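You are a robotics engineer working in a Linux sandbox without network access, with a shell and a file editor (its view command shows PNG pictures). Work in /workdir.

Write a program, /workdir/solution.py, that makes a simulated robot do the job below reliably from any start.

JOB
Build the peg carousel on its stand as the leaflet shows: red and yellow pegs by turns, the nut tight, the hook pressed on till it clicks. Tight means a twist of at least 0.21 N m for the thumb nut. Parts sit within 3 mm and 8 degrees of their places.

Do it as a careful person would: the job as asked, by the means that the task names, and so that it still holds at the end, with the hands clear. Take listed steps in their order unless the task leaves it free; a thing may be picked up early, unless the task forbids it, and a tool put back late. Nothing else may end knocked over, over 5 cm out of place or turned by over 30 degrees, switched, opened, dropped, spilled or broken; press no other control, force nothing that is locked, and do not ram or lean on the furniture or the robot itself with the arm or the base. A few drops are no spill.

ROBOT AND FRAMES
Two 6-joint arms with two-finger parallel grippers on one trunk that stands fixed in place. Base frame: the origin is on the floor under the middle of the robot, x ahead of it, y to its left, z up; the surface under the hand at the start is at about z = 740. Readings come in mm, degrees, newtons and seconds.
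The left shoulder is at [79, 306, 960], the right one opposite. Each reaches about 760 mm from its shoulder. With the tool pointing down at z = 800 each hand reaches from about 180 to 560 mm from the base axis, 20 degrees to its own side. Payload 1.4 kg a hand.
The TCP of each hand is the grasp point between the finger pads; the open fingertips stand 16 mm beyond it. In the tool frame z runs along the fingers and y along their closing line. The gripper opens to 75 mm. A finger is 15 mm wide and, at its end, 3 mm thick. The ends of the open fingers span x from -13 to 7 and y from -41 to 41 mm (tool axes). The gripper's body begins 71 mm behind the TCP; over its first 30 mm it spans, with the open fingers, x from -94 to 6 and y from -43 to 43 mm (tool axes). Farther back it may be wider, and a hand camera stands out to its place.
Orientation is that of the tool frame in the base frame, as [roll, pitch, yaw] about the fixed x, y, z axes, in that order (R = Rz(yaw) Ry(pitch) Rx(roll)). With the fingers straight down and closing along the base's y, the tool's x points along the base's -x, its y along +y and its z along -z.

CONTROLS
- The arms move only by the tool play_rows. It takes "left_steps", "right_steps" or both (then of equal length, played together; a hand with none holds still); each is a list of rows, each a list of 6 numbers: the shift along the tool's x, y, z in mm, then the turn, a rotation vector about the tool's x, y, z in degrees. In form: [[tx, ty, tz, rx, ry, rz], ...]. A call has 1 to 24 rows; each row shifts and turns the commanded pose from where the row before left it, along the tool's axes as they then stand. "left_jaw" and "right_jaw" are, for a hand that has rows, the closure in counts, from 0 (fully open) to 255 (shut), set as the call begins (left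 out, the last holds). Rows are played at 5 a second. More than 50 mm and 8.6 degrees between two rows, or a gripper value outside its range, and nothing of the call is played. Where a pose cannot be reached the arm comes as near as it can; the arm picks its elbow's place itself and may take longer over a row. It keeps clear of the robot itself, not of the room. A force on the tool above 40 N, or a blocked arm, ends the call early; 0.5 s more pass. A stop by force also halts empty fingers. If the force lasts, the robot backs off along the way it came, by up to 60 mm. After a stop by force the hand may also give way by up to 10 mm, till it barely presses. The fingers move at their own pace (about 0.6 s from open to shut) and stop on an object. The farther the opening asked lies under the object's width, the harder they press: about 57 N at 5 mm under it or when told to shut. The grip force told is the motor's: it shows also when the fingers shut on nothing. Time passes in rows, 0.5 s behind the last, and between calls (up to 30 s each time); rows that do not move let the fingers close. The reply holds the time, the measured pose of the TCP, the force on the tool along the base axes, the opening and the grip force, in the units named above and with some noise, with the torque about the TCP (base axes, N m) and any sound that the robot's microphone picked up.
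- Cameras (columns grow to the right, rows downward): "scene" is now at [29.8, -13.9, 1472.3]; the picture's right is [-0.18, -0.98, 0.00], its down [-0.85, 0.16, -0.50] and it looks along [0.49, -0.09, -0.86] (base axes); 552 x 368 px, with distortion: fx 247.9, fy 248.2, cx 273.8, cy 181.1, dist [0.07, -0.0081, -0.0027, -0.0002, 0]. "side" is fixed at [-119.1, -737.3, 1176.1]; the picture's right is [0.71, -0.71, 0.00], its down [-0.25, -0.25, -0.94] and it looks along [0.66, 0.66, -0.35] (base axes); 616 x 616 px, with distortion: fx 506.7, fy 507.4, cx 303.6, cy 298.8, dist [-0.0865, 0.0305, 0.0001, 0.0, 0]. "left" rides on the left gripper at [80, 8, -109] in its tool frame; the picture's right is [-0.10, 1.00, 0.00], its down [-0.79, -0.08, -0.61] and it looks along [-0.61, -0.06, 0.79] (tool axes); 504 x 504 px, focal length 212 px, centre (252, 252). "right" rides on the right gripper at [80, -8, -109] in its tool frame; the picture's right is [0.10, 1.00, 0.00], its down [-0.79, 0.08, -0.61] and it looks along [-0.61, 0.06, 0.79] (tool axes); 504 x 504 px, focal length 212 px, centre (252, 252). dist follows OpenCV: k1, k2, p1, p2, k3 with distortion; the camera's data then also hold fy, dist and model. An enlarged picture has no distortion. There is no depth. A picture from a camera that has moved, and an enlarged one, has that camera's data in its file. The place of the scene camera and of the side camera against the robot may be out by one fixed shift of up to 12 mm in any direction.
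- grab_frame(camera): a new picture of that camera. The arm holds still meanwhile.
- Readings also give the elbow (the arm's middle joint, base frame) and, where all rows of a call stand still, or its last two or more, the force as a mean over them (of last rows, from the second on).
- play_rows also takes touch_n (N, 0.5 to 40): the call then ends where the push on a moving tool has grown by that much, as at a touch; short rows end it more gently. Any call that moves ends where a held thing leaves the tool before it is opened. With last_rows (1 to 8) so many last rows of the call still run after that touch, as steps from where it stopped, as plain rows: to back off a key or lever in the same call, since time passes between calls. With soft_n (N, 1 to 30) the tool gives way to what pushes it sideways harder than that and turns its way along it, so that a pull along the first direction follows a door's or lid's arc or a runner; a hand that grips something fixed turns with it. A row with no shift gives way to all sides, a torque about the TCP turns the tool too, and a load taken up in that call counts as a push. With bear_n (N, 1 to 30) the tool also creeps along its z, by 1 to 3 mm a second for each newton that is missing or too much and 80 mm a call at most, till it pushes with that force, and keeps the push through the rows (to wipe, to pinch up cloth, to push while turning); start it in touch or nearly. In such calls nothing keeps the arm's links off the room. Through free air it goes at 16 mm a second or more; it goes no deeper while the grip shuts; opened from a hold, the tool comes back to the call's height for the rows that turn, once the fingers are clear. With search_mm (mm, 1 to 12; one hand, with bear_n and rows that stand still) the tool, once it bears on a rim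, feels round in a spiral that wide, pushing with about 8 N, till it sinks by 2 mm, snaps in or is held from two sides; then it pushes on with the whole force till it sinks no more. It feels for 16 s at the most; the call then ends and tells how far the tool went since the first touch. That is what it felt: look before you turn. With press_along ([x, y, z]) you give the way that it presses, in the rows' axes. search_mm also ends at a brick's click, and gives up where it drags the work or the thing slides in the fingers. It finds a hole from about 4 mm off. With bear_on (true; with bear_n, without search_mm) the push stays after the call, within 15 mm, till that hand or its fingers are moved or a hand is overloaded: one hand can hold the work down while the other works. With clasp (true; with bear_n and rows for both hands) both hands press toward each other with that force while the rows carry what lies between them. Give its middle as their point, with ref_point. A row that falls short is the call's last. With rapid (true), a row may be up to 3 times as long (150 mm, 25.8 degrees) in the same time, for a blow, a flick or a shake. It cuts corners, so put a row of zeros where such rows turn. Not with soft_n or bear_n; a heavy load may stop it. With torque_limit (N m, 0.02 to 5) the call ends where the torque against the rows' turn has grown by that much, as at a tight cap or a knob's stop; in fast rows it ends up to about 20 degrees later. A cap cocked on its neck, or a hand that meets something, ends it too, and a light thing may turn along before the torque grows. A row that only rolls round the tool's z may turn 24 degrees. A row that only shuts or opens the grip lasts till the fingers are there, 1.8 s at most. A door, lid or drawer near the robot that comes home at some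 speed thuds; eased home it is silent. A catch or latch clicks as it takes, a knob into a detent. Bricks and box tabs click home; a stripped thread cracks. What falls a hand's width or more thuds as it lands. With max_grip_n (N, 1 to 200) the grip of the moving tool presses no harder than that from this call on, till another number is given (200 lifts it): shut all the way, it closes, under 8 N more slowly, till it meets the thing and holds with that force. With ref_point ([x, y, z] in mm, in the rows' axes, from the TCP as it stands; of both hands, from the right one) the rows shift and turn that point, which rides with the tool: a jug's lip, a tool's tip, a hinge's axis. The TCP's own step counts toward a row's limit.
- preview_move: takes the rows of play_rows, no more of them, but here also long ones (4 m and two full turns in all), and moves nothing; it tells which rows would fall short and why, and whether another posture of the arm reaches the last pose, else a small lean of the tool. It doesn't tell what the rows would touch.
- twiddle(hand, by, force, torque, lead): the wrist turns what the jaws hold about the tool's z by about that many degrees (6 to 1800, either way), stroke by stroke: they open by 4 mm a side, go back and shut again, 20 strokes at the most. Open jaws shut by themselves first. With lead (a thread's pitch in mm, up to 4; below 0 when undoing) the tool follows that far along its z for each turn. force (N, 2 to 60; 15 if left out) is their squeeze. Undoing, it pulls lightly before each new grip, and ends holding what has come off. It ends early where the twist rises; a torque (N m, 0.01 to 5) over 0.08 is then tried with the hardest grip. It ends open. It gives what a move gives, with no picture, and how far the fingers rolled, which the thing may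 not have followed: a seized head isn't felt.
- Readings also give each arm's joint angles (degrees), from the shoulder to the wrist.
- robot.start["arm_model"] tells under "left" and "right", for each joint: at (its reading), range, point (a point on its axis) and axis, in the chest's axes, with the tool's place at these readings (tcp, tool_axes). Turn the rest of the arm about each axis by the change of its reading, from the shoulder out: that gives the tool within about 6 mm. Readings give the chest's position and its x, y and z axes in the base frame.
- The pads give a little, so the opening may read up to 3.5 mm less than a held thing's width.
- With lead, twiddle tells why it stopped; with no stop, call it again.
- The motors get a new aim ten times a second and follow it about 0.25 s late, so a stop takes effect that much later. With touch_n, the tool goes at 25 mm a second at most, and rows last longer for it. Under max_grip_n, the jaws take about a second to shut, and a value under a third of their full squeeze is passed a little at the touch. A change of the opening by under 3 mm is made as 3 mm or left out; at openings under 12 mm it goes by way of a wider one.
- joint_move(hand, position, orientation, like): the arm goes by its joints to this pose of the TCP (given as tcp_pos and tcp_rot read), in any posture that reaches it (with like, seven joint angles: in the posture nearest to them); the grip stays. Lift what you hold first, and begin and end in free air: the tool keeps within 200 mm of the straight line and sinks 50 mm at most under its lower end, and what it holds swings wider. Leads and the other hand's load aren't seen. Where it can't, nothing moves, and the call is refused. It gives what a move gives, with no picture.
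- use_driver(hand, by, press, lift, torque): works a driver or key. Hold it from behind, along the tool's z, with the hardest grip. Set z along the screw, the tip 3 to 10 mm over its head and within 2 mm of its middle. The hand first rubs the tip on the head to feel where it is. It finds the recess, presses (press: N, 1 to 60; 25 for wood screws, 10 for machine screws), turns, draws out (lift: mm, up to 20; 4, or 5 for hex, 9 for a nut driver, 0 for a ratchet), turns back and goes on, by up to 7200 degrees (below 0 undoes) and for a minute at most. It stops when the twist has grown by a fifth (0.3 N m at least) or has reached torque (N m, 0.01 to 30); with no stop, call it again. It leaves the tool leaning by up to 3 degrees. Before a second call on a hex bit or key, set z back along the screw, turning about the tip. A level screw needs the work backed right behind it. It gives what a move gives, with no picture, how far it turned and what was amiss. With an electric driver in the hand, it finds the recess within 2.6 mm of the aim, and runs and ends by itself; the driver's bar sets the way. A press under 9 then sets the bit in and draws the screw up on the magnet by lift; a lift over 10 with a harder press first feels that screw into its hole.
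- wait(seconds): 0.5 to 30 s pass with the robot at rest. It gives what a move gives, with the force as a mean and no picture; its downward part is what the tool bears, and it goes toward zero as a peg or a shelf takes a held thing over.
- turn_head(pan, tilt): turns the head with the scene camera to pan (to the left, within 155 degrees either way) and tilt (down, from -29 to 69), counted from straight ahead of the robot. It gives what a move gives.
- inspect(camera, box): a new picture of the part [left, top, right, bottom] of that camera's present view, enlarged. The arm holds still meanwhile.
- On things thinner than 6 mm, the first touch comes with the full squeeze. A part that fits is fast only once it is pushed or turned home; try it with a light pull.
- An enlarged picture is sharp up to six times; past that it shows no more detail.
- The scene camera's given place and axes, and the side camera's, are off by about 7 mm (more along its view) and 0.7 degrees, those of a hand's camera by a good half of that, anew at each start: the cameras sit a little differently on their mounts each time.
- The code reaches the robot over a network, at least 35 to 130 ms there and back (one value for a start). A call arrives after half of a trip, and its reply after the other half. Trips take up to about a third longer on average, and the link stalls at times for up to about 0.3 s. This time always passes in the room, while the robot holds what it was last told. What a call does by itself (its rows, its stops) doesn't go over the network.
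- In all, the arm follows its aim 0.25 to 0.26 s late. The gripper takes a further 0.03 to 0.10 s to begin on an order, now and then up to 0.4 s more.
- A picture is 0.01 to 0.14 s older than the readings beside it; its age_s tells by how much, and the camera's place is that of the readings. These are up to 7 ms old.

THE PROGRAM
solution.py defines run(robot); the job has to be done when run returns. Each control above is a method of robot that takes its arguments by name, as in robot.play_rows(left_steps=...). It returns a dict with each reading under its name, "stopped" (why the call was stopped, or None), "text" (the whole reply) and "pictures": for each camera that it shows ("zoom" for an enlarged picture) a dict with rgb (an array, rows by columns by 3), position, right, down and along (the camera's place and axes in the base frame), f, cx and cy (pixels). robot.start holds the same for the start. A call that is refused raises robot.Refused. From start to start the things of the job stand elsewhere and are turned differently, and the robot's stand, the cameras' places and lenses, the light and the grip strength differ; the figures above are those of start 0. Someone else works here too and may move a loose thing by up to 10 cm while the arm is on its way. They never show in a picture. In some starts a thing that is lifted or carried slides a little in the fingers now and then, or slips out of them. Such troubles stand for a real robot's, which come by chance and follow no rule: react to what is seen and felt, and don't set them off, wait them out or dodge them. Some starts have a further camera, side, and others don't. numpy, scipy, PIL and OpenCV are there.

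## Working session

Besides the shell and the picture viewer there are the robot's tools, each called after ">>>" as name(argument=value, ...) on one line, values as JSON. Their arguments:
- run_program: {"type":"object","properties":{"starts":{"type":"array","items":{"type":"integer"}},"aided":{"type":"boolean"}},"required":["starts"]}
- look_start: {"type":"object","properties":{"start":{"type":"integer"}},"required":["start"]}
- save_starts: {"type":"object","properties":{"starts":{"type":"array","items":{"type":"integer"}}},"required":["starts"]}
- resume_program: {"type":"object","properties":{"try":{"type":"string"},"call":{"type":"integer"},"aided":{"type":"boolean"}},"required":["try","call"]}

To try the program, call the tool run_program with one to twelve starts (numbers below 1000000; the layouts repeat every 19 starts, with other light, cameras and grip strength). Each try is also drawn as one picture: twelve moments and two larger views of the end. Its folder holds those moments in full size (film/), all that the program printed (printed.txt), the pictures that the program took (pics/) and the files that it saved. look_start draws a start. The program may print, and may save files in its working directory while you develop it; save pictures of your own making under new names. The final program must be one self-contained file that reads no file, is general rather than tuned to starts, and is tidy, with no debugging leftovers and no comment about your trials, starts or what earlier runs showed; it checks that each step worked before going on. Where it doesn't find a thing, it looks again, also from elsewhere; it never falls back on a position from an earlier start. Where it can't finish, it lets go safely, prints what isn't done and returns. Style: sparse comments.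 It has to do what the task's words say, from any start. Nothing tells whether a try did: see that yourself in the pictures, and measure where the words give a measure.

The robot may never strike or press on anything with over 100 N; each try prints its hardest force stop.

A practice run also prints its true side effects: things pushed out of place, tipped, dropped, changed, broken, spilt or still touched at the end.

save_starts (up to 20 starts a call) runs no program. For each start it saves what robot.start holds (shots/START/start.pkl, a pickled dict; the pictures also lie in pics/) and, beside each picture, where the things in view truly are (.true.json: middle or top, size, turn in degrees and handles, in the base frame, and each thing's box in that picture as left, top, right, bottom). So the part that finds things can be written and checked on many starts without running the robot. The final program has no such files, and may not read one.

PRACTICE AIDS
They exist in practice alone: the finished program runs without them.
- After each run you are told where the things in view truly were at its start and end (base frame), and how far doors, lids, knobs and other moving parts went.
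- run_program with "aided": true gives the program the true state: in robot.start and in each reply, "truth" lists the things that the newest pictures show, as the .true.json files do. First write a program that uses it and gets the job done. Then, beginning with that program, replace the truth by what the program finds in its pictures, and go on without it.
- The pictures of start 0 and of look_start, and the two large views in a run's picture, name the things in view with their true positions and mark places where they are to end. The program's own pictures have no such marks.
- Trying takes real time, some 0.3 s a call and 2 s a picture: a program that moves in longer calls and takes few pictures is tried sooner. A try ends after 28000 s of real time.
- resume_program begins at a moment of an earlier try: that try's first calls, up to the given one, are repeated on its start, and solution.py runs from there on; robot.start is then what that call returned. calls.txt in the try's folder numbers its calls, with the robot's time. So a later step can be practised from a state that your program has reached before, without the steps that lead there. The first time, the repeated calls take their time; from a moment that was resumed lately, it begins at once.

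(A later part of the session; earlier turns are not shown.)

```bash
cd /workdir && ls runs/042_start147 | grep -v state | head -20; grep -n -E "plan arm|slide|TROUBLE|!!|UNDONE" runs/042_start147/out.txt | cut -c1-170 | sed -n 1,140p
```

```text
calls.pkl
calls.txt
film
film.png
out.txt
pics
printed.txt
solution.py
v001.pkl
v002.pkl
v003.pkl
v004.pkl
v005.pkl
v006.pkl
v007.pkl
v008.pkl
v009.pkl
v010.pkl
v011.pkl
v012.pkl
47:64 119s plan arm [149. 224.   9.]  left take inf cpu 0.0 
48:64 119s plan arm [149. 224.   9.]  left take inf cpu 0.0 
49:64 119s plan arm [149. 224.   9.]  left take 6.4 cpu 0.1 
57:71 137s plan arm [152. 228.   8.]  left take inf cpu 0.0 
58:71 137s plan arm [152. 228.   8.]  left take inf cpu 0.0 
59:71 137s plan arm [152. 228.   8.]  left take 8.1 cpu 0.0 
66:74 144s plan arm [152. 227.   8.]  left take inf cpu 0.0 
67:74 144s plan arm [152. 227.   8.]  left take inf cpu 0.0 
68:74 144s plan arm [152. 227.   8.]  left take inf cpu 0.0 
69:74 144s plan arm [-135.  266.   15.]  left fit 4.2 cpu 6.0 
70:74 144s plan arm [  6. 126.   7.]  left fit 3.4 cpu 1.5 
82:92 193s !! play_rows stopped in row 4 (left hand): the held thing left the tool; the commanded pose is now the measured one [] 
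85:94 195s TROUBLE a arm slipped out  
93:109 203s plan arm [  2. 128.   6.]  left stop 4.3 cpu 1.8 
111:129 260s plan arm held  left stop 4.1 cpu 0.9 
116:135 271s plan arm [-39. 137.   7.]  right fit 1.7 cpu 1.4 
131:155 315s plan arm held  right fit 1.3 cpu 0.0 
152:185 348s plan arm [-135.  266.   14.]  left fit 4.2 cpu 3.4 
153:185 348s plan arm [-63. 312.  14.]  left take 4.6 cpu 4.3 
154:185 348s plan arm [  2. 266.  15.]  left take 5.2 cpu 2.7 
155:185 348s plan arm [ 48. 266.  15.]  left take 5.1 cpu 0.5 
156:185 348s plan arm [152. 228.   8.]  left take inf cpu 0.0 
171:204 397s plan arm held  left fit 2.2 cpu 0.3 
189:230 431s plan arm [-63. 312.  14.]  left fit 2.1 cpu 1.1 
204:248 468s plan arm held  left fit 1.1 cpu 0.0 
220:270 500s plan arm [  2. 266.  15.]  left stop 3.4 cpu 1.7 
232:285 526s plan arm held  left stop 3.3 cpu 0.4 
237:291 536s plan arm [-156.   37.    7.]  right fit 1.1 cpu 1.4 
252:310 584s plan arm held  right fit 0.9 cpu 0.0 
273:340 622s plan arm [ 48. 266.  15.]  left take 5.1 cpu 0.4 
274:340 622s plan arm [152. 228.   8.]  left pass 6.4 cpu 0.4 
289:362 662s plan arm held  left stop 1.9 cpu 0.3 
294:368 674s plan arm [-156.  -21.    7.]  right fit 0.3 cpu 1.2 
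306:384 709s plan arm held  right fit 0.1 cpu 0.0 
322:406 736s plan arm [152. 228.   8.]  left pass 5.6 cpu 0.5 
332:415 759s TROUBLE a arm is not where it was  
345:430 770s plan arm [169. 224.  -0.]  left take inf cpu 0.0 
346:430 770s slide arm inf None 
347:430 770s plan arm [169. 224.  -0.]  left take inf cpu 0.0 
348:430 770s slide arm 12.6 ('left', array([ 0.68, -0.39, -0.62]), array([121.69,  -5.1 ,  -1.83]), array([-7.65, 18.48,  0.  ])) 
365:456 834s plan arm [170. 236.  -0.]  left take inf cpu 0.0 
366:456 834s slide arm 13.8 ('left', array([ 0.68, -0.39, -0.62]), array([122.14,  -5.35,  -0.7 ]), array([-7.65, 18.48,  0.  ])) 
383:484 893s plan arm [173. 248.  -0.]  left take inf cpu 0.0 
384:484 893s slide arm 12.3 ('left', array([ 0.58, -0.33, -0.74]), array([118.97,  -7.79,  -0.65]), array([ 0., 55.,  0.])) 
401:510 952s plan arm [179. 290.   0.]  left take inf cpu 0.0 
402:510 952s slide arm 12.1 ('left', array([ 0.79,  0.  , -0.62]), array([-16.08,   2.14,  -7.08]), array([ -0., -20.,   0.])) 
422:539 1018s plan arm [164. 278.  -0.]  left take inf cpu 0.0 
423:539 1018s slide arm 11.3 ('left', array([ 0.65, -0.17, -0.74]), array([116.31,  -7.47,   7.4 ]), array([ 0., 35.,  0.])) 
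440:569 1072s plan arm [168. 301.  -0.]  left take inf cpu 0.0 
441:569 1072s slide arm 11.1 ('left', array([ 0.58, -0.33, -0.74]), array([115.32,  -5.19,  11.46]), array([ 0., 35.,  0.])) 
458:599 1127s plan arm [172. 310.  -0.]  left take inf cpu 0.0 
459:599 1127s slide arm 11.6 ('left', array([ 0.65, -0.17, -0.74]), array([93.85, -6.13, 13.99]), array([ 0., 20.,  0.])) 
476:629 1185s plan arm [173. 323.  -0.]  left take inf cpu 0.0 
477:629 1185s slide arm 11.5 ('left', array([ 0.79,  0.  , -0.62]), array([-13.44,   0.44, -14.13]), array([ -7.65, -18.48,   0.  ])) 
497:659 1250s plan arm [155. 307.   0.]  left take inf cpu 0.0 
498:659 1250s slide arm 12.8 ('left', array([ 0.58, -0.33, -0.74]), array([120.97,  -4.63,   3.28]), array([ 0., 20.,  0.])) 
503:672 1289s !! play_rows stopped in row 6 (left hand): the force on the tool changed by as much as was asked; the commanded pose now lies on the row's line, as far alon
505:675 1294s !! play_rows stopped in row 10 (left hand): the force on the tool changed by as much as was asked; the commanded pose now lies on the row's line, as far alo
519:694 1307s plan arm [158. 321.  -0.]  left take inf cpu 0.0 
520:694 1307s slide arm 12.5 ('left', array([ 0.67,  0.  , -0.74]), array([116.21,  -7.69,   7.36]), array([ 0., 35.,  0.])) 
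537:721 1358s plan arm [154. 351.   0.]  left take inf cpu 0.0 
538:721 1358s slide arm 14.4 ('left', array([ 0.65, -0.17, -0.74]), array([118.55,   5.33,   9.8 ]), array([-7.65, 18.48,  0.  ])) 
544:726 1383s plan arm [158. 351.   0.]  left take inf cpu 0.0 
545:726 1383s slide arm 15.3 ('left', array([ 0.58,  0.33, -0.74]), array([120.27,  -5.3 ,   1.03]), array([-7.65, 18.48,  0.  ])) 
553:739 1416s !! play_rows stopped in row 2 (left hand): the force on the tool changed by as much as was asked; the commanded pose now lies on the row's line, as far alon
555:742 1419s !! play_rows stopped in row 2 (left hand): the force on the tool changed by as much as was asked; the commanded pose now lies on the row's line, as far alon
569:761 1432s plan arm [154. 351.   0.]  left take inf cpu 0.0 
570:761 1432s slide arm 15.5 ('left', array([ 0.65, -0.17, -0.74]), array([26.24,  0.4 , -4.11]), array([ 0., 20.,  0.])) 
576:766 1457s plan arm [159. 352.  -0.]  left take inf cpu 0.0 
577:766 1457s slide arm 15.8 ('left', array([ 0.65, -0.17, -0.74]), array([119.44,  -5.72,   0.77]), array([-7.65, 18.48,  0.  ])) 
594:794 1495s plan arm [157. 366.   2.]  left take inf cpu 0.0 
595:794 1495s slide arm 3.4 ('left', array([ 0.68, -0.39, -0.62]), array([79.38, 10.62,  1.44]), array([  7.65, -18.48,   0.  ])) 
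601:799 1522s plan arm [161. 364.  -0.]  left take 20.5 cpu 0.0 
608:821 1555s TROUBLE the fingers do not get round a arm  
621:836 1564s plan arm [164. 365.  -0.]  left take inf cpu 0.0 
622:836 1564s slide arm 13.0 ('left', array([ 0.76,  0.2 , -0.62]), array([ 16.  ,   0.11, -25.62]), array([-18.48,   7.65,   0.  ])) 
630:848 1605s !! play_rows stopped in row 1 (left hand): the force on the tool changed by as much as was asked; the commanded pose now lies on the row's line, as far alon
632:851 1608s !! play_rows stopped in row 2 (left hand): the force on the tool changed by as much as was asked; the commanded pose now lies on the row's line, as far alon
646:870 1621s plan arm [159. 365.   2.]  left take inf cpu 0.0 
647:870 1621s slide arm 12.7 ('left', array([ 0.65,  0.17, -0.74]), array([ 69.67, -18.2 ,   4.76]), array([ -7.65, -18.48,   0.  ])) 
653:875 1644s plan arm [162. 365.  -1.]  left take inf cpu 0.0 
654:875 1644s slide arm 12.8 ('left', array([ 0.65,  0.17, -0.74]), array([ 13.28,  -1.73, -16.63]), array([-18.48,   7.65,   0.  ])) 
671:903 1690s plan arm [154. 369.   7.]  left take 23.8 cpu 0.1 
678:908 1712s plan arm [163. 371.  -0.]  left take inf cpu 0.0 
679:908 1712s slide arm 13.9 ('left', array([ 0.65,  0.17, -0.74]), array([114.  ,  -5.51,  10.4 ]), array([ 0., 35.,  0.])) 
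699:941 1769s plan arm [167. 381.  -0.]  left take inf cpu 0.0 
700:941 1769s slide arm 11.1 ('left', array([ 0.76, -0.2 , -0.62]), array([97.25, -3.71, 13.05]), array([ 0., 35.,  0.])) 
717:968 1832s plan arm [172. 397.   0.]  left take inf cpu 0.1 
718:968 1832s slide arm 11.7 ('left', array([ 0.76,  0.2 , -0.62]), array([60.09, -1.98, 15.97]), array([-13.39,  32.34,   0.  ])) 
735:994 1898s plan arm [180. 402.   1.]  left take inf cpu 0.1 
736:994 1898s slide arm 12.4 ('left', array([ 0.56,  0.56, -0.62]), array([55.03, -1.27, 15.54]), array([-7.65, 18.48,  0.  ])) 
753:1022 1966s plan arm [183. 403.   1.]  left take inf cpu 0.1 
754:1022 1966s slide arm 12.9 ('left', array([ 0.79,  0.  , -0.62]), array([78.52,  0.24, 15.14]), array([-7.65, 18.48,  0.  ])) 
759:1035 2020s !! play_rows stopped in row 2 (left hand): the force on the tool changed by as much as was asked; the commanded pose now lies on the row's line, as far alo
761:1038 2024s !! play_rows stopped in row 4 (left hand): the force on the tool changed by as much as was asked; the commanded pose now lies on the row's line, as far alo
775:1057 2037s plan arm [183. 403.   0.]  left take inf cpu 0.1 
776:1057 2037s slide arm 13.1 ('left', array([ 0.79,  0.  , -0.62]), array([77.74, -0.78, 16.51]), array([ 0., 20.,  0.])) 
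793:1083 2104s plan arm [189. 413.   1.]  left take inf cpu 0.1 
794:1083 2104s slide arm inf None 
795:1083 2104s plan arm [189. 413.   1.]  left take inf cpu 0.1 
796:1083 2104s slide arm inf None 
797:1083 2104s plan arm [189. 413.   1.]  left take inf cpu 0.1 
798:1083 2104s slide arm 14.9 ('left', array([ 0.76,  0.2 , -0.62]), array([68.34, -3.46, 18.27]), array([-7.65, 18.48,  0.  ])) 
803:1092 2158s !! play_rows stopped in row 3 (left hand): the force on the tool changed by as much as was asked; the commanded pose now lies on the row's line, as far alo
805:1095 2162s !! play_rows stopped in row 7 (left hand): the force on the tool changed by as much as was asked; the commanded pose now lies on the row's line, as far alo
819:1114 2176s plan arm [191. 414.   1.]  left take inf cpu 0.1 
820:1114 2176s slide arm inf None 
821:1114 2176s plan arm [191. 414.   1.]  left take inf cpu 0.1 
822:1114 2176s slide arm 15.8 ('left', array([ 0.76,  0.2 , -0.62]), array([56.83, -2.05, 17.02]), array([-14.14,  14.14,   0.  ])) 
839:1143 2244s plan arm [178. 430.  -1.]  left take inf cpu 0.1 
840:1143 2244s slide arm inf None 
841:1143 2244s plan arm [178. 430.  -1.]  left take inf cpu 0.1 
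842:1143 2244s slide arm inf None 
843:1143 2244s plan arm [178. 430.  -1.]  left take inf cpu 0.1 
844:1143 2244s slide arm inf None 
850:1149 2284s TROUBLE a arm is out of reach  
863:1164 2293s plan arm [194. 418.  -0.]  left take inf cpu 0.1 
864:1164 2293s slide arm inf None 
865:1164 2293s plan arm [194. 418.  -0.]  left take inf cpu 0.0 
866:1164 2293s slide arm inf None 
867:1164 2293s plan arm [194. 418.  -0.]  left take inf cpu 0.1 
868:1164 2293s slide arm inf None 
874:1170 2333s TROUBLE a arm is out of reach  
887:1185 2342s plan arm [193. 417.  -0.]  left take inf cpu 0.0 
888:1185 2342s slide arm inf None 
889:1185 2342s plan arm [193. 417.  -0.]  left take inf cpu 0.0 
890:1185 2342s slide arm inf None 
891:1185 2342s plan arm [193. 417.  -0.]  left take inf cpu 0.0 
892:1185 2342s slide arm inf None 
904:1198 2402s TROUBLE a arm is out of reach  
917:1213 2409s plan arm [193. 417.  -0.]  left take inf cpu 0.1 
918:1213 2409s slide arm inf None 
919:1213 2409s plan arm [193. 417.  -0.]  left take inf cpu 0.1 
920:1213 2409s slide arm inf None 
921:1213 2409s plan arm [193. 417.  -0.]  left take inf cpu 0.1 
922:1213 2409s slide arm 16.4 ('left', array([ 0.76,  0.2 , -0.62]), array([55.48, -1.69, 17.65]), array([-14.14,  14.14,   0.  ])) 
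930:1225 2467s !! play_rows stopped in row 2 (left hand): the force on the tool changed by as much as was asked; the commanded pose now lies on the row's line, as far alo
932:1228 2471s !! play_rows stopped in row 6 (left hand): the force on the tool changed by as much as was asked; the commanded pose now lies on the row's line, as far alo
946:1247 2484s plan arm [179. 433.   0.]  left take inf cpu 0.1 
947:1247 2484s slide arm inf None 
```

```bash
cd /workdir && sed -n 40,68p runs/042_start147/out.txt | cut -c1-200; echo ...; sed -n 320,346p runs/042_start147/out.txt | cut -c1-200; ls runs/042_start147/pics | head -80 | tr '\n' ' '; cat src/g_room.py | sed -n 1,75p
```

```text
57 107s lift [ 0.16 -0.03  1.05 -0.02 -0.09  0.02] [ 0.4  0.5 -2.7] 
58 107s held yellow ['0.95'] [ 0.01  0.04 -1.5  -0.53 -0.68 -0.03] 0.95 1.0  [v015]
58 107s plan yellow held aside right stop 3.2 cpu 0.6 
58 107s travel right 20 -5.7 [47. 63. 50. 49. -3. -6.] 
60 112s look right sup 0.88 0.88 n 317 tries 0 doubt 6 [-3.39 -1.3  -2.11 -0.41  0.24 -0.14]  [v016]
61 112s held yellow ['0.92'] [ 0.25 -0.1  -1.06  0.02 -0.77 -0.04] 0.92 1.0  [v017]
64 119s STATE 64 real 174 
64 119s plan arm [149. 224.   9.]  left take inf cpu 0.0 
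64 119s plan arm [149. 224.   9.]  left take inf cpu 0.0 
64 119s plan arm [149. 224.   9.]  left take 6.4 cpu 0.1 
64 119s travel right 38 -34.3 [-95. -10. 105.  80.   0.   0.] 
67 129s travel left 33 -1.1 [-10.  54.  83.  -2. -16. -89.] 
69 137s in sight 1.00 
70 137s look left sup 0.93 0.93 n 108 tries 0 doubt 7 [-1.82  1.3  -1.44  0.27  0.19  0.05]  [v018]
71 137s examine arm mean 0.75 sup 0.74 36 [  2.41   4.24  -0.69 -21.12 -61.21   3.58]  [v019]
71 137s replan 16.3 64.8 inf [0. 0. 0.] 
71 137s STATE 71 real 192 
71 137s plan arm [152. 228.   8.]  left take inf cpu 0.0 
71 137s plan arm [152. 228.   8.]  left take inf cpu 0.0 
71 137s plan arm [152. 228.   8.]  left take 8.1 cpu 0.0 
71 137s travel left 8 -1.5 [ -3.  58.  76.   4.   7. -85.] 
72 144s in sight 1.00 
73 144s look left sup 0.93 0.93 n 102 tries 0 doubt 5 [-0.52  0.74 -0.77  0.17  0.01  0.02]  [v020]
74 144s examine arm mean 0.77 sup 0.79 1 [-0.07 -0.48 -0.24  0.43 -0.15  0.13]  [v021]
74 144s replan 1.9 0.5 inf [ 0.  0. 30.] 
74 144s STATE 74 real 198 
74 144s plan arm [152. 227.   8.]  left take inf cpu 0.0 
74 144s plan arm [152. 227.   8.]  left take inf cpu 0.0 
74 144s plan arm [152. 227.   8.]  left take inf cpu 0.0 
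...
406 736s sits ('arm', 210) 0.86 [-0.3   0.2  -0.14  2.5   1.28  0.01]  [v126] [v127]
406 736s STATE 406 real 1111 
406 736s plan arm [152. 228.   8.]  left pass 5.6 cpu 0.5 
406 736s travel right 30 -42.0 [-95. -10. 105.  80.   0.   0.] 
409 747s travel left 16 -22.6 [-1. 62. 61. 12. 17.  6.] 
410 751s in sight 0.73 
411 751s look left sup 0.87 0.87 n 247 tries 0 doubt 4 [ 0.08 -0.8   0.2  -0.13 -0.1  -0.03]  [v128]
412 751s examine arm mean 0.70 sup 0.35 14 [-9.9   3.32  7.44 -1.59  0.81  6.16]  [v129]
412 751s in sight 0.00 
412 751s travel left 18 -2.2 [ -2.  57.  69.  16.  11. -78.] 
414 759s look left sup 0.98 0.98 n 128 tries 0 doubt 4 [-0.22  0.18 -0.31  0.08 -0.02  0.05]  [v130]
415 759s examine arm mean 0.88 sup 0.25 31 [ 55.4  -54.89  -0.13  14.49  68.4   24.63]  [v131]
415 759s TROUBLE a arm is not where it was  
415 759s STATE 415 real 1144 
415 759s travel left 32 -24.8 [ 95. -10. 105.  80.   0.   0.] 
430 770s scene 0.85 
430 770s board [0.09 0.14 0.09 0.11 0.27 0.15 0.19 0.14] 
430 770s hub [-0.18  0.02 -0.   -0.   -0.    0.15] [  0.94   0.52 134.  ] 
430 770s shows ('arm', 330) 0.7 px [  0.9    0.05 155.  ] 
430 770s shows ('arm', 90) 0.7 px [  0.95   0.02 176.  ] 
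430 770s shows ('arm', 270) 0.9 px [  0.95   0.03 173.  ] 
430 770s shows ('arm', 210) 1.1 px [  0.93   0.02 186.  ] 
430 770s shows ('arm', 30) 0.9 px [  0.91   0.05 163.  ] 
430 770s survey [('cover', [116.0, -288.0, 7.0], 0), ('hook', [68.0, -106.0, 8.0], 0), ('red', [-56.0, -113.0, 32.0], 0), ('red', [-55.0, -321.0, 37.0], 1), ('red', [-25.0, -269.0, 32.0], 0), ('yellow
430 770s STATE 430 real 1171 
430 770s plan arm [169. 224.  -0.]  left take inf cpu 0.0 
430 770s slide arm inf None 
000_left.json 000_left.png 000_right.json 000_right.png 000_scene.json 000_scene.png 000_side.json 000_side.png 005_zoom.json 005_zoom.png 006_zoom.json 006_zoom.png 007_zoom.json 007_zoom.png 008_zoom.json 008_zoom.png 009_zoom.json 009_zoom.png 010_zoom.json 010_zoom.png 011_zoom.json 011_zoom.png 012_zoom.json 012_zoom.png 013_zoom.json 013_zoom.png 014_zoom.json 014_zoom.png 015_zoom.json 015_zoom.png 016_zoom.json 016_zoom.png 017_zoom.json 017_zoom.png 018_zoom.json 018_zoom.png 021_zoom.json 021_zoom.png 023_left.json 023_left.png 026_left.json 026_left.png 030_left.json 030_left.png 036_zoom.json 036_zoom.png 038_right.json 038_right.png 041_right.json 041_right.png 045_right.json 045_right.png 053_right.json 053_right.png 054_zoom.json 054_zoom.png 058_right.json 058_right.png 059_zoom.json 059_zoom.png 066_zoom.json 066_zoom.png 071_zoom.json 071_zoom.png 074_right.json 074_right.png 075_zoom.json 075_zoom.png 087_left.json 087_left.png 088_zoom.json 088_zoom.png 090_left.json 090_left.png 091_zoom.json 091_zoom.png 095_left.json 095_left.png 096_zoom.json 096_zoom.png 

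# ---------------------------------------------------------------- room to move

class Field:
    """The distance to some convex pieces, kept on a grid."""

    def __init__(self, solids, step, reach=22.0):
        self.step = step
        self.low = np.min([s.low for s in solids], 0) - reach - step
        self.size = ((np.max([s.high for s in solids], 0) + reach + step - self.low) / step).astype(int) + 2
        self.grid = np.full(self.size, reach, np.float32)
        for s in solids:
            a, b = self.cell(s.low - reach), self.cell(s.high + reach) + 1
            P = np.moveaxis(np.mgrid[a[0]:b[0], a[1]:b[1], a[2]:b[2]], 0, -1) * step + self.low
            part = self.grid[a[0]:b[0], a[1]:b[1], a[2]:b[2]]
            np.minimum(part, [s.depth(layer) for layer in P], out=part)
        self.grid[self.grid >= reach] = 99

    def cell(self, P):
        return np.clip((P - self.low.astype(np.float32)) / np.float32(self.step) + 0.5, 0, self.size - 1.0).astype(np.int32)

    def at(self, P):
        i = self.cell(P)
        return self.grid[i[..., 0], i[..., 1], i[..., 2]]


def skin(solids, spacing):
    """Points spread over the edges and faces of convex pieces."""
    edges, faces = [], []
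    for s in solids:
        for i, j, *_ in s.edges:
            edges.append(np.linspace(s.points[i], s.points[j], int(np.linalg.norm(s.points[i] - s.points[j]) / spacing * 2) + 2))
        P = np.stack(np.meshgrid(*(np.arange(a + spacing / 2, b, 1.5 * spacing) for a, b in zip(s.low, s.high))), -1).reshape(-1, 3)
        out = P @ s.planes[:, :3].T + s.planes[:, 3]
        near = np.flatnonzero((out.max(1) < 0) & (out.max(1) > -1.5 * spacing))
        faces.append(P[near] - out[near].max(1)[:, None] * s.planes[out[near].argmax(1), :3])
    P = np.concatenate([s.points for s in solids] + edges + faces)
    return P[np.unique(np.floor(P / spacing), axis=0, return_index=True)[1]]


FINGER_FIELD, BODY_FIELD = Field(FINGERS[1].solids, 1.0), Field(PALM.solids + CAMERA.solids, 3.0, 30.0)
SIGHT = Solid(np.r_[block((12, 18), (-5, 5), (-30, -22)), block((72, 78), (-5, 5), (-150, -105))], PLAIN)
SIGHT_FIELD = Field([SIGHT], 3.0, 6.0)
FIELDS = {kind: Field(shape.solids, 1.0, 16.0) for kind, shape in SHAPES.items()}
SKINS = {shape: skin(shape.solids, 3.5 if shape in (STAND, HUB) else 2.5) for shape in (STAND, HUB, *SHAPES.values())}
FINGER_SKIN, BODY_SKIN = skin(FINGERS[1].solids, 4.0), skin(PALM.solids + CAMERA.solids, 10.0)
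FINGER_CORNERS, BODY_CORNERS = FINGERS[1].corners, np.r_[PALM.corners, CAMERA.corners]
PLATFORM, MAST = block((-100, 155), (-440, 440), (700, 895)), Solid(block((-100, 45), (-90, 90), (895, 1400)), PLAIN)
BODY_MARGIN = 5.0


def both_fingers(P, opening):
    P = P + np.multiply.outer(np.asarray(opening, float) / 2, EY)[..., None, :]
    return np.concatenate([P, P * [1, -1, 1]], -2)


def least(field, T, cloud, corners, fold=None):
    """For each pose of a field, its least distance to a cloud of points (x, y, z, margin)."""
    if not len(T):
        return np.zeros(0)
    span = apply(T, corners).reshape(-1, 3)
    cloud = cloud[((cloud[:, :3] > span.min(0) - 25) & (cloud[:, :3] < span.max(0) + 25)).all(1)].astype(np.float32)
    room, back = np.full(len(T), 99.0), inv(T).astype(np.float32)
    if len(cloud):
        chunk = max(1, 200000 // len(cloud))
        for n in range(0, len(T), chunk):
            P = cloud[:, :3] @ np.swapaxes(back[n:n + chunk, :3, :3], 1, 2) + back[n:n + chunk, None, :3, 3]
            if fold is not None:
                P[..., 1] = np.abs(P[..., 1]) - fold[n:n + chunk, None]
            room[n:n + chunk] = (field.at(P) - cloud[:, 3]).min(1)
    return room


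def gripper_room(T, opening, cloud):
```

```bash
cd /workdir && sed -n 75,148p src/g_room.py; cat src/h_plan.py | sed -n 1,130p; python3 - <<'E'
from PIL import Image
import glob,os
fs=sorted(glob.glob('runs/042_start147/pics/*.png'))
sel=[f for f in fs if any(os.path.basename(f).startswith(p) for p in ('090','091','095','096'))]
late=[f for f in fs if 500<int(os.path.basename(f).split('_')[0])<560]
print([os.path.basename(f) for f in late])
E
```

```text
def gripper_room(T, opening, cloud):
    """The gripper's least distance to a cloud, for each of its poses."""
    half = np.broadcast_to(np.asarray(opening, np.float32) / 2, len(T))
    return np.minimum(least(FINGER_FIELD, T, cloud, both_fingers(FINGER_CORNERS, 2 * half.max(initial=0)), half),
                      least(BODY_FIELD, T, cloud[::2], BODY_CORNERS) - BODY_MARGIN)


def part_room(kind, T, cloud):
    return least(FIELDS[kind], T, cloud, block(*zip(SHAPES[kind].low, SHAPES[kind].high)))


def floor_room(T, opening):
    """The gripper's height over the mat or the table."""
    P = np.concatenate([apply(T, both_fingers(FINGER_CORNERS, np.broadcast_to(opening, len(T)))),
                        apply(T, BODY_CORNERS) - BODY_MARGIN * EZ], 1)
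    return (P[..., 2] - floor_height(P)).min(1)


def marked(P, margin=0.0):
    return np.c_[P, np.full(len(P), margin)]


def cloud_of(bodies, margin=0.0):
    return marked(np.concatenate([apply(T, SKINS[shape]) for shape, T in bodies]), margin)


def gripper_cloud(T, opening):
    return np.r_[marked(apply(T, both_fingers(FINGER_SKIN, opening)), 1.0), marked(apply(T, BODY_SKIN), 5.0)]


class World:
    """What is known of the things on the table, in the kit frame. slack is how much less room than usual will do."""

    def __init__(self, kit, clutter):
        self.parts, self.hub, self.slack = [], STILL.copy(), 0
        self.standing = [apply(kit, solid.points) for solid in clutter] + [PLATFORM]
        self.move_kit(kit)

    def move_kit(self, kit):
        """Take the kit to have this pose in the base frame."""
        self.kit, self.clutter = kit, [Solid(apply(inv(kit), points), PLAIN) for points in self.standing]
        rim = np.concatenate([np.linspace(a, b, 120) for a, b in zip(*(np.roll(rectangle(MAT_X, MAT_Y, 0), n, 0) for n in (0, 1)))])
        self.fixed = np.r_[cloud_of([(STAND, STILL)]), marked(rim, -1.0), marked(skin(self.clutter, 12.0), 8.0)]

    def bodies(self, *without):
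        return [(STAND, STILL), (HUB, self.hub)] + [p.body for p in self.parts if p not in without and p.T is not None]

    def loose(self):
        return [p for p in self.parts if not p.place and p.T is not None]

    def built(self):
        return self.bodies(*self.loose())

    def cloud(self, *without):
        loose = [cloud_of([p.body], 0.0 if p.place else 1.5) for p in self.parts if p not in without and p.T is not None]
        return np.concatenate([self.fixed, cloud_of([(HUB, self.hub)])] + loose) - [0, 0, 0, self.slack]

    def fitting_cloud(self, part):
        """The cloud round a part that is being fitted. Fingertips may graze what an arm comes to lie on."""
        cloud = self.cloud(part)
        cloud[:, 3] -= (part.kind == 'arm') * (np.abs(cloud[:, 2] - HUB_TOP) < 4)
        return cloud

    def move_hub(self, T):
        for p in self.parts:
            if p.place:
                p.T = T @ inv(self.hub) @ p.T
        self.hub = T

    def wrist_room(self, hand, q):
        """The room that the wrist's motors and the forearm have from large things."""
        P = link_points(hand, q)[..., :5, :].reshape(-1, 3)
        room = [MAST.depth(P)] + [s.depth(apply(inv(self.kit), P)) for s in self.clutter]
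        return np.min(room, 0).reshape(*q.shape[:-1], 5).min(-1) - 45


# ---------------------------------------------------------------- grasps and places

LOOK_BACK, NEVER = 55.0, np.inf
DOWN = np.diag([-1.0, 1, -1])
# A sure grasp will do to fit a part, an interim one only to move it, and in a rough one the part turns as the fingers close.
SURE, INTERIM, ROUGH = range(3)
PAD = np.stack(np.meshgrid(np.linspace(-1, 1, 9), np.linspace(-1, 1, 9)), -1).reshape(-1, 2)


def grip_patches(kind):
    """Where a part can be pinched: middle, closing axis, width, long axis, half sizes, a good pad area, cost, grade."""
    around = rot(EZ, np.arange(0.0, 180, 15)) @ EX
    if kind == 'arm':
        return ([((x, 0, 5.8), axis, width, EX, (18, 5.2), 170, abs(x - 36) / 100, grade)
                 for x in (8, 16, 24, 36, 48, 62) for axis, width, grade in ((EY, 12, SURE), (EZ, 11.6, INTERIM))]
                + [((94.5, 0, 4), EY, 21.6, EX, (13, 3.6), 110, 0.7, INTERIM), ((0, 0, -5.5), EY, 7.8, EX, (7, 4), 70, 1.0, INTERIM)]
                + [((0, 0, z), EX, 15.4, EY, (3.5, 9.8 + z), 42, 1.2, INTERIM) for z in (-5.5, -7.2)]
                + [((94.5, y, 4), EZ, 8, EX, (13, 2.4), 55, 0.9, INTERIM) for y in (-8.4, 8.4)]
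                + [((x, 0, 5.8), rot(EX, a) @ EY, 16.2, EX, (18, 1.5), 40, 1.0, ROUGH)
                   for x in (14, 36, 60) for a in (18, 28, 38, 52, 62, 72, -18, -28, -38, -52, -62, -72)])
    if kind == 'cover':
        return [((0, 0, 9.3), axis, 30, EZ, (6, 3), 55, 0, SURE) for axis in around]
    if kind == 'nut':
        return ([((0, 0, 5.4), axis, 29, EZ, (5.3, 3), 50, 0, SURE) for axis in around]
                + [((0, 0, 5.4), EZ, 10.7, EX, (10, 10), 100, 0.5, INTERIM)])
    if kind == 'hook':
        spokes = rot(EX, np.array([-12.5, 12.5, 37.5, 62.5, 87.5, 112.5, 137.5, 162.5, 187.5])) @ EY
        return ([((0, 0, 9), axis, 20, EZ, (8.5, 3), 70, 0, SURE) for axis in around]
                + [((0, 0, 74), EX, 7.3, EY, (8, 3), 80, 0.3, SURE), ((0, 5, 34), EX, 7.3, EZ, (9, 4), 80, 0.6, SURE)]
                + [(55.1 * EZ + 19.4 * s, s, 7.6, np.cross(EX, s), (4, 2), 30, 0.9, INTERIM) for s in spokes]
                + [(55.1 * EZ, s, 46, np.cross(EX, s), (4, 2), 30, 0.8, INTERIM) for s in spokes[:2]])
    return [((0, 0, 7), EX, 17, EZ, (6, 9), 100, 0, SURE), ((0, 0, 7), EY, 21, EZ, (6, 7), 100, 0, SURE),
            ((0, 0, -16), EY, 10, EZ, (12, 8), 120, 0.4, INTERIM), ((0, 0, -36), EY, 10, EZ, (10, 6), 100, 0.5, INTERIM),
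            ((0, 0, -16), EX, 17, EZ, (12, 5), 100, 0.5, INTERIM), ((0, 0, -32), EX, 16, EZ, (8, 5), 90, 0.7, INTERIM)]


def backed(T, distance):
    return shifted(T, -np.asarray(distance, float)[..., None] * T[..., :3, 2])


def unlike(poses, T):
    """How far each of some tool poses is from another; 1 is clearly another grasp."""
    turn = (3 - np.einsum('nij,ij->n', poses[:, :3, :3], T[:3, :3])) / 0.3
    return np.sqrt(np.maximum(turn, 0) + (np.linalg.norm(poses[:, :3, 3] - T[:3, 3], axis=1) / 18) ** 2)


class Grasps:
    """Tool poses in a part's frame, each with the part's width there, a cost for a poor hold and a grade."""

    def __init__(self, T, width, cost, grade):
        self.T, self.width, self.cost, self.grade = T, width, cost, grade

    @classmethod
    def of(cls, kind):
        rows = []
        for middle, axis, width, long, half, good, cost, grade in grip_patches(kind):
            patch = middle + (PAD * half) @ [long, np.cross(axis, long)]
            for y in (axis, -axis):
                R = rot(y, np.arange(0, 360, 2.5 if kind == 'cover' else 7.5)) @ np.c_[np.cross(y, long), y, long]
                for depth in (1.5, 4.0, 7.0, 10.5):
                    T = pose(R, middle - R @ [1 - 0.3 * depth, 0, TIP - depth])
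                    P = apply(inv(T), patch)
                    inside = np.minimum(np.minimum(TIP - P[..., 2], 7 - P[..., 0]), P[..., 0] + 5 + 0.87 * (TIP - P[..., 2]))
                    share = ramp(inside, -0.5, 1.5).mean(1) * 4 * half[0] * half[1] / good
                    costs = np.where(share > 0.35, cost + 3 * np.maximum(1 - share, 0) ** 2, NEVER)
                    rows.append((T, np.full(len(T), float(width)), costs, np.full(len(T), grade)))
        grasps = cls(*map(np.concatenate, zip(*rows)))
        grasps, own = grasps[np.isfinite(grasps.cost)], marked(SKINS[SHAPES[kind]][::2])
        if kind == 'arm':
            own = np.r_[own, own[own[:, 0] > 79] - [4, 0, 0, 0]]
        for back, extra in ((0, 0), (0, 8), (20, 8), (40, 8)):
            grasps = grasps[gripper_room(backed(grasps.T, back), grasps.width + extra, own) > extra * 0.3 - 0.8]
        return grasps

    def __getitem__(self, k):
        return Grasps(self.T[k], self.width[k], self.cost[k], self.grade[k])

    def __len__(self):
        return len(self.cost)

    def with_grip(self, T, width, grade):
        """These grasps and, as the last, one as it has turned out."""
        return Grasps(np.r_[self.T, [T]], np.r_[self.width, width], np.r_[self.cost, 9.0], np.r_[self.grade, grade])

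    def varied(self, costs, count):
        """Hands and grasps that are cheap and unlike each other."""
        costs = costs.copy()
        for _ in range(count):
            h, g = np.unravel_index(costs.argmin(), costs.shape)
            if not np.isfinite(costs[h, g]):
                return
            yield h, g
            costs[h, unlike(self.T, self.T[g]) < 1] = NEVER


GRASPS = {kind: Grasps.of(kind) for kind in SHAPES if kind != 'yellow'}
GRASPS['yellow'] = GRASPS['red']


def places(kind):
    """The places of a kind of part on the hub: a name and the poses that count as the same."""
    def spun(p, step, phase=0):
        return pose(rot(EZ, np.arange(0.0, 360, step) + phase), p)

    if kind == 'arm':
        return {('arm', a): spun(rot(EZ, a) @ [SOCKET_RADIUS, 0, HUB_TOP], 360, a) for a in SPOKES}
    if kind in PEGS:
        return {(kind, a): spun(rot(EZ, a) @ [EYE_RADIUS, 0, HUB_TOP + 8], 180, a) for a in SPOKES[kind == 'yellow'::2]}
    return {(kind, 0): spun([0, 0, STACK[kind]], 20)}


PEGS = ('red', 'yellow')
STEPS = (('arm',), ('cover',), ('nut',), ('hook',), PEGS)
EYE_RADIUS, STACK = 122.7, {'cover': 73.1, 'nut': 88.4, 'hook': 101.3}
HOVER = {'arm': 22.0, 'red': 64.0, 'yellow': 64.0, 'cover': 50.0, 'nut': 35.0, 'hook': 26.0}
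PLACES = {kind: places(kind) for kind in SHAPES}
# A peg may slide the last bit into its eye by itself.
DROPS = {kind: (0.0, 5.0, 11.0) if kind in PEGS else (0.0,) for kind in SHAPES}


def carousel(kind):
    """The cloud of what may be built by the time a kind of part has its turn."""
    last = next(n for n, step in enumerate(STEPS) if kind in step)
    kinds = [k for step in STEPS[:last + 1] for k in step if k != kind or len(PLACES[k]) > 1]
    return cloud_of([(SHAPES[k], poses[0]) for k in kinds for poses in PLACES[k].values()], 1.0)


CAROUSELS = {kind: carousel(kind) for kind in SHAPES}
['504_left.png', '505_zoom.png', '516_zoom.png', '517_zoom.png', '518_zoom.png', '519_zoom.png', '520_zoom.png', '521_zoom.png', '522_zoom.png', '523_zoom.png', '524_zoom.png', '525_zoom.png', '526_zoom.png', '527_zoom.png', '528_zoom.png', '533_left.png', '534_zoom.png', '543_zoom.png', '544_zoom.png', '545_zoom.png', '546_zoom.png', '547_zoom.png', '548_zoom.png', '549_zoom.png', '550_zoom.png', '551_zoom.png', '552_zoom.png', '553_zoom.png', '554_zoom.png', '555_zoom.png']
```

```bash
cd /workdir && python3 - <<'E'
from PIL import Image
names=['090_left','091_zoom','096_zoom','504_left','505_zoom','534_zoom']
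W=Image.new('RGB',(1500,1000),'white')
for i,n in enumerate(names):
    im=Image.open(f'runs/042_start147/pics/{n}.png').convert('RGB'); im.thumbnail((500,500)); W.paste(im,((i%3)*500,(i//3)*500))
W.save('/tmp/m.png')
E
sed -n 1,89p src/c_model.py | grep -n -E "MAT_|WORK_|TABLE_Z|def floor_height" -A1 | head -30; for d in runs/0*_start{71,90,109,128,14,33,52}; do [ -f $d/out.txt ] && echo $d && grep -E "plan arm \[1[3-9][0-9]\. 2" $d/out.txt | head -6 | cut -c1-120; done
```

```text
6:TABLE_Z, MAT_X, MAT_Y = -9.0, (-185.9, 141.8), (-387.5, 387.5)
7-HUB_TOP, STUD_TOP, SOCKET_RADIUS = 61.5, 111.5, 29.0
--
23:    return Shape([Solid(p, WOOD) for p in wood], [(rectangle(MAT_X, MAT_Y, 0), MAT)], step=2, halo=0)
24-
runs/032_start71
155 323s plan arm [150. 224.   9.]  left take inf cpu 0.0 
371 673s plan arm [150. 224.   9.]  left take inf cpu 0.0 
438 786s plan arm [150. 224.   9.]  left take inf cpu 0.0 
444 801s plan arm [150. 224.   9.]  left take inf cpu 0.0 
447 811s plan arm [150. 224.   9.]  left take inf cpu 0.0 
510 918s plan arm [150. 224.   9.]  left take inf cpu 0.0 
runs/033_start90
52 107s plan arm [150. 224.   9.]  left take inf cpu 0.0 
52 107s plan arm [150. 224.   9.]  left take inf cpu 0.0 
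52 107s plan arm [150. 224.   9.]  left take 6.4 cpu 0.0 
96 198s plan arm [152. 230.   8.]  left take inf cpu 0.0 
296 554s plan arm [152. 230.   8.]  left take inf cpu 0.0 
382 703s plan arm [152. 230.   8.]  left take inf cpu 0.0 
runs/033_start109
60 109s plan arm [149. 223.   9.]  left take inf cpu 0.0 
60 109s plan arm [149. 223.   9.]  left take 7.3 cpu 0.0 
117 210s plan arm [150. 228.   9.]  left take 6.7 cpu 0.0 
238 422s plan arm [150. 228.   9.]  left take 6.6 cpu 0.0 
311 556s plan arm [150. 228.   9.]  left take 6.7 cpu 0.0 
372 663s plan arm [150. 228.   9.]  left take 6.6 cpu 0.0 
runs/034_start128
57 111s plan arm [150. 224.   9.]  left take inf cpu 0.0 
57 111s plan arm [150. 224.   9.]  left take inf cpu 0.0 
57 111s plan arm [150. 224.   9.]  left take 6.5 cpu 0.1 
69 147s plan arm [147. 231.  13.]  left take inf cpu 0.0 
69 147s plan arm [147. 231.  13.]  left take 7.1 cpu 0.0 
79 173s plan arm [146. 231.  12.]  left take inf cpu 0.0 
runs/022_start14
194 328s plan arm [152. 226.   8.]  left take 6.2 cpu 0.0 
267 443s plan arm [153. 225.   8.]  left take 6.3 cpu 0.0 
300 498s plan arm [152. 226.   8.]  left take 6.3 cpu 0.0 
370 602s plan arm [152. 226.   8.]  left take 6.3 cpu 0.0 
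388 629s plan arm [153. 225.   8.]  left take 6.0 cpu 0.0 
runs/030_start33
104 199s plan arm [149. 224.   9.]  left take inf cpu 0.0 
126 252s plan arm [149. 224.   9.]  left take inf cpu 0.0 
145 289s plan arm [149. 224.   9.]  left take inf cpu 0.0 
164 327s plan arm [149. 224.   9.]  left take inf cpu 0.0 
185 366s plan arm [149. 224.   9.]  left take inf cpu 0.0 
204 402s plan arm [149. 224.   9.]  left take inf cpu 0.0 
runs/031_start52
107 210s plan arm [149. 223.   9.]  left take inf cpu 0.0 
136 278s plan arm [149. 223.   9.]  left take inf cpu 0.0 
156 319s plan arm [149. 223.   9.]  left take inf cpu 0.0 
180 368s plan arm [149. 223.   9.]  left take inf cpu 0.0 
202 416s plan arm [149. 223.   9.]  left take inf cpu 0.0 
223 462s plan arm [149. 223.   9.]  left take inf cpu 0.0 
```

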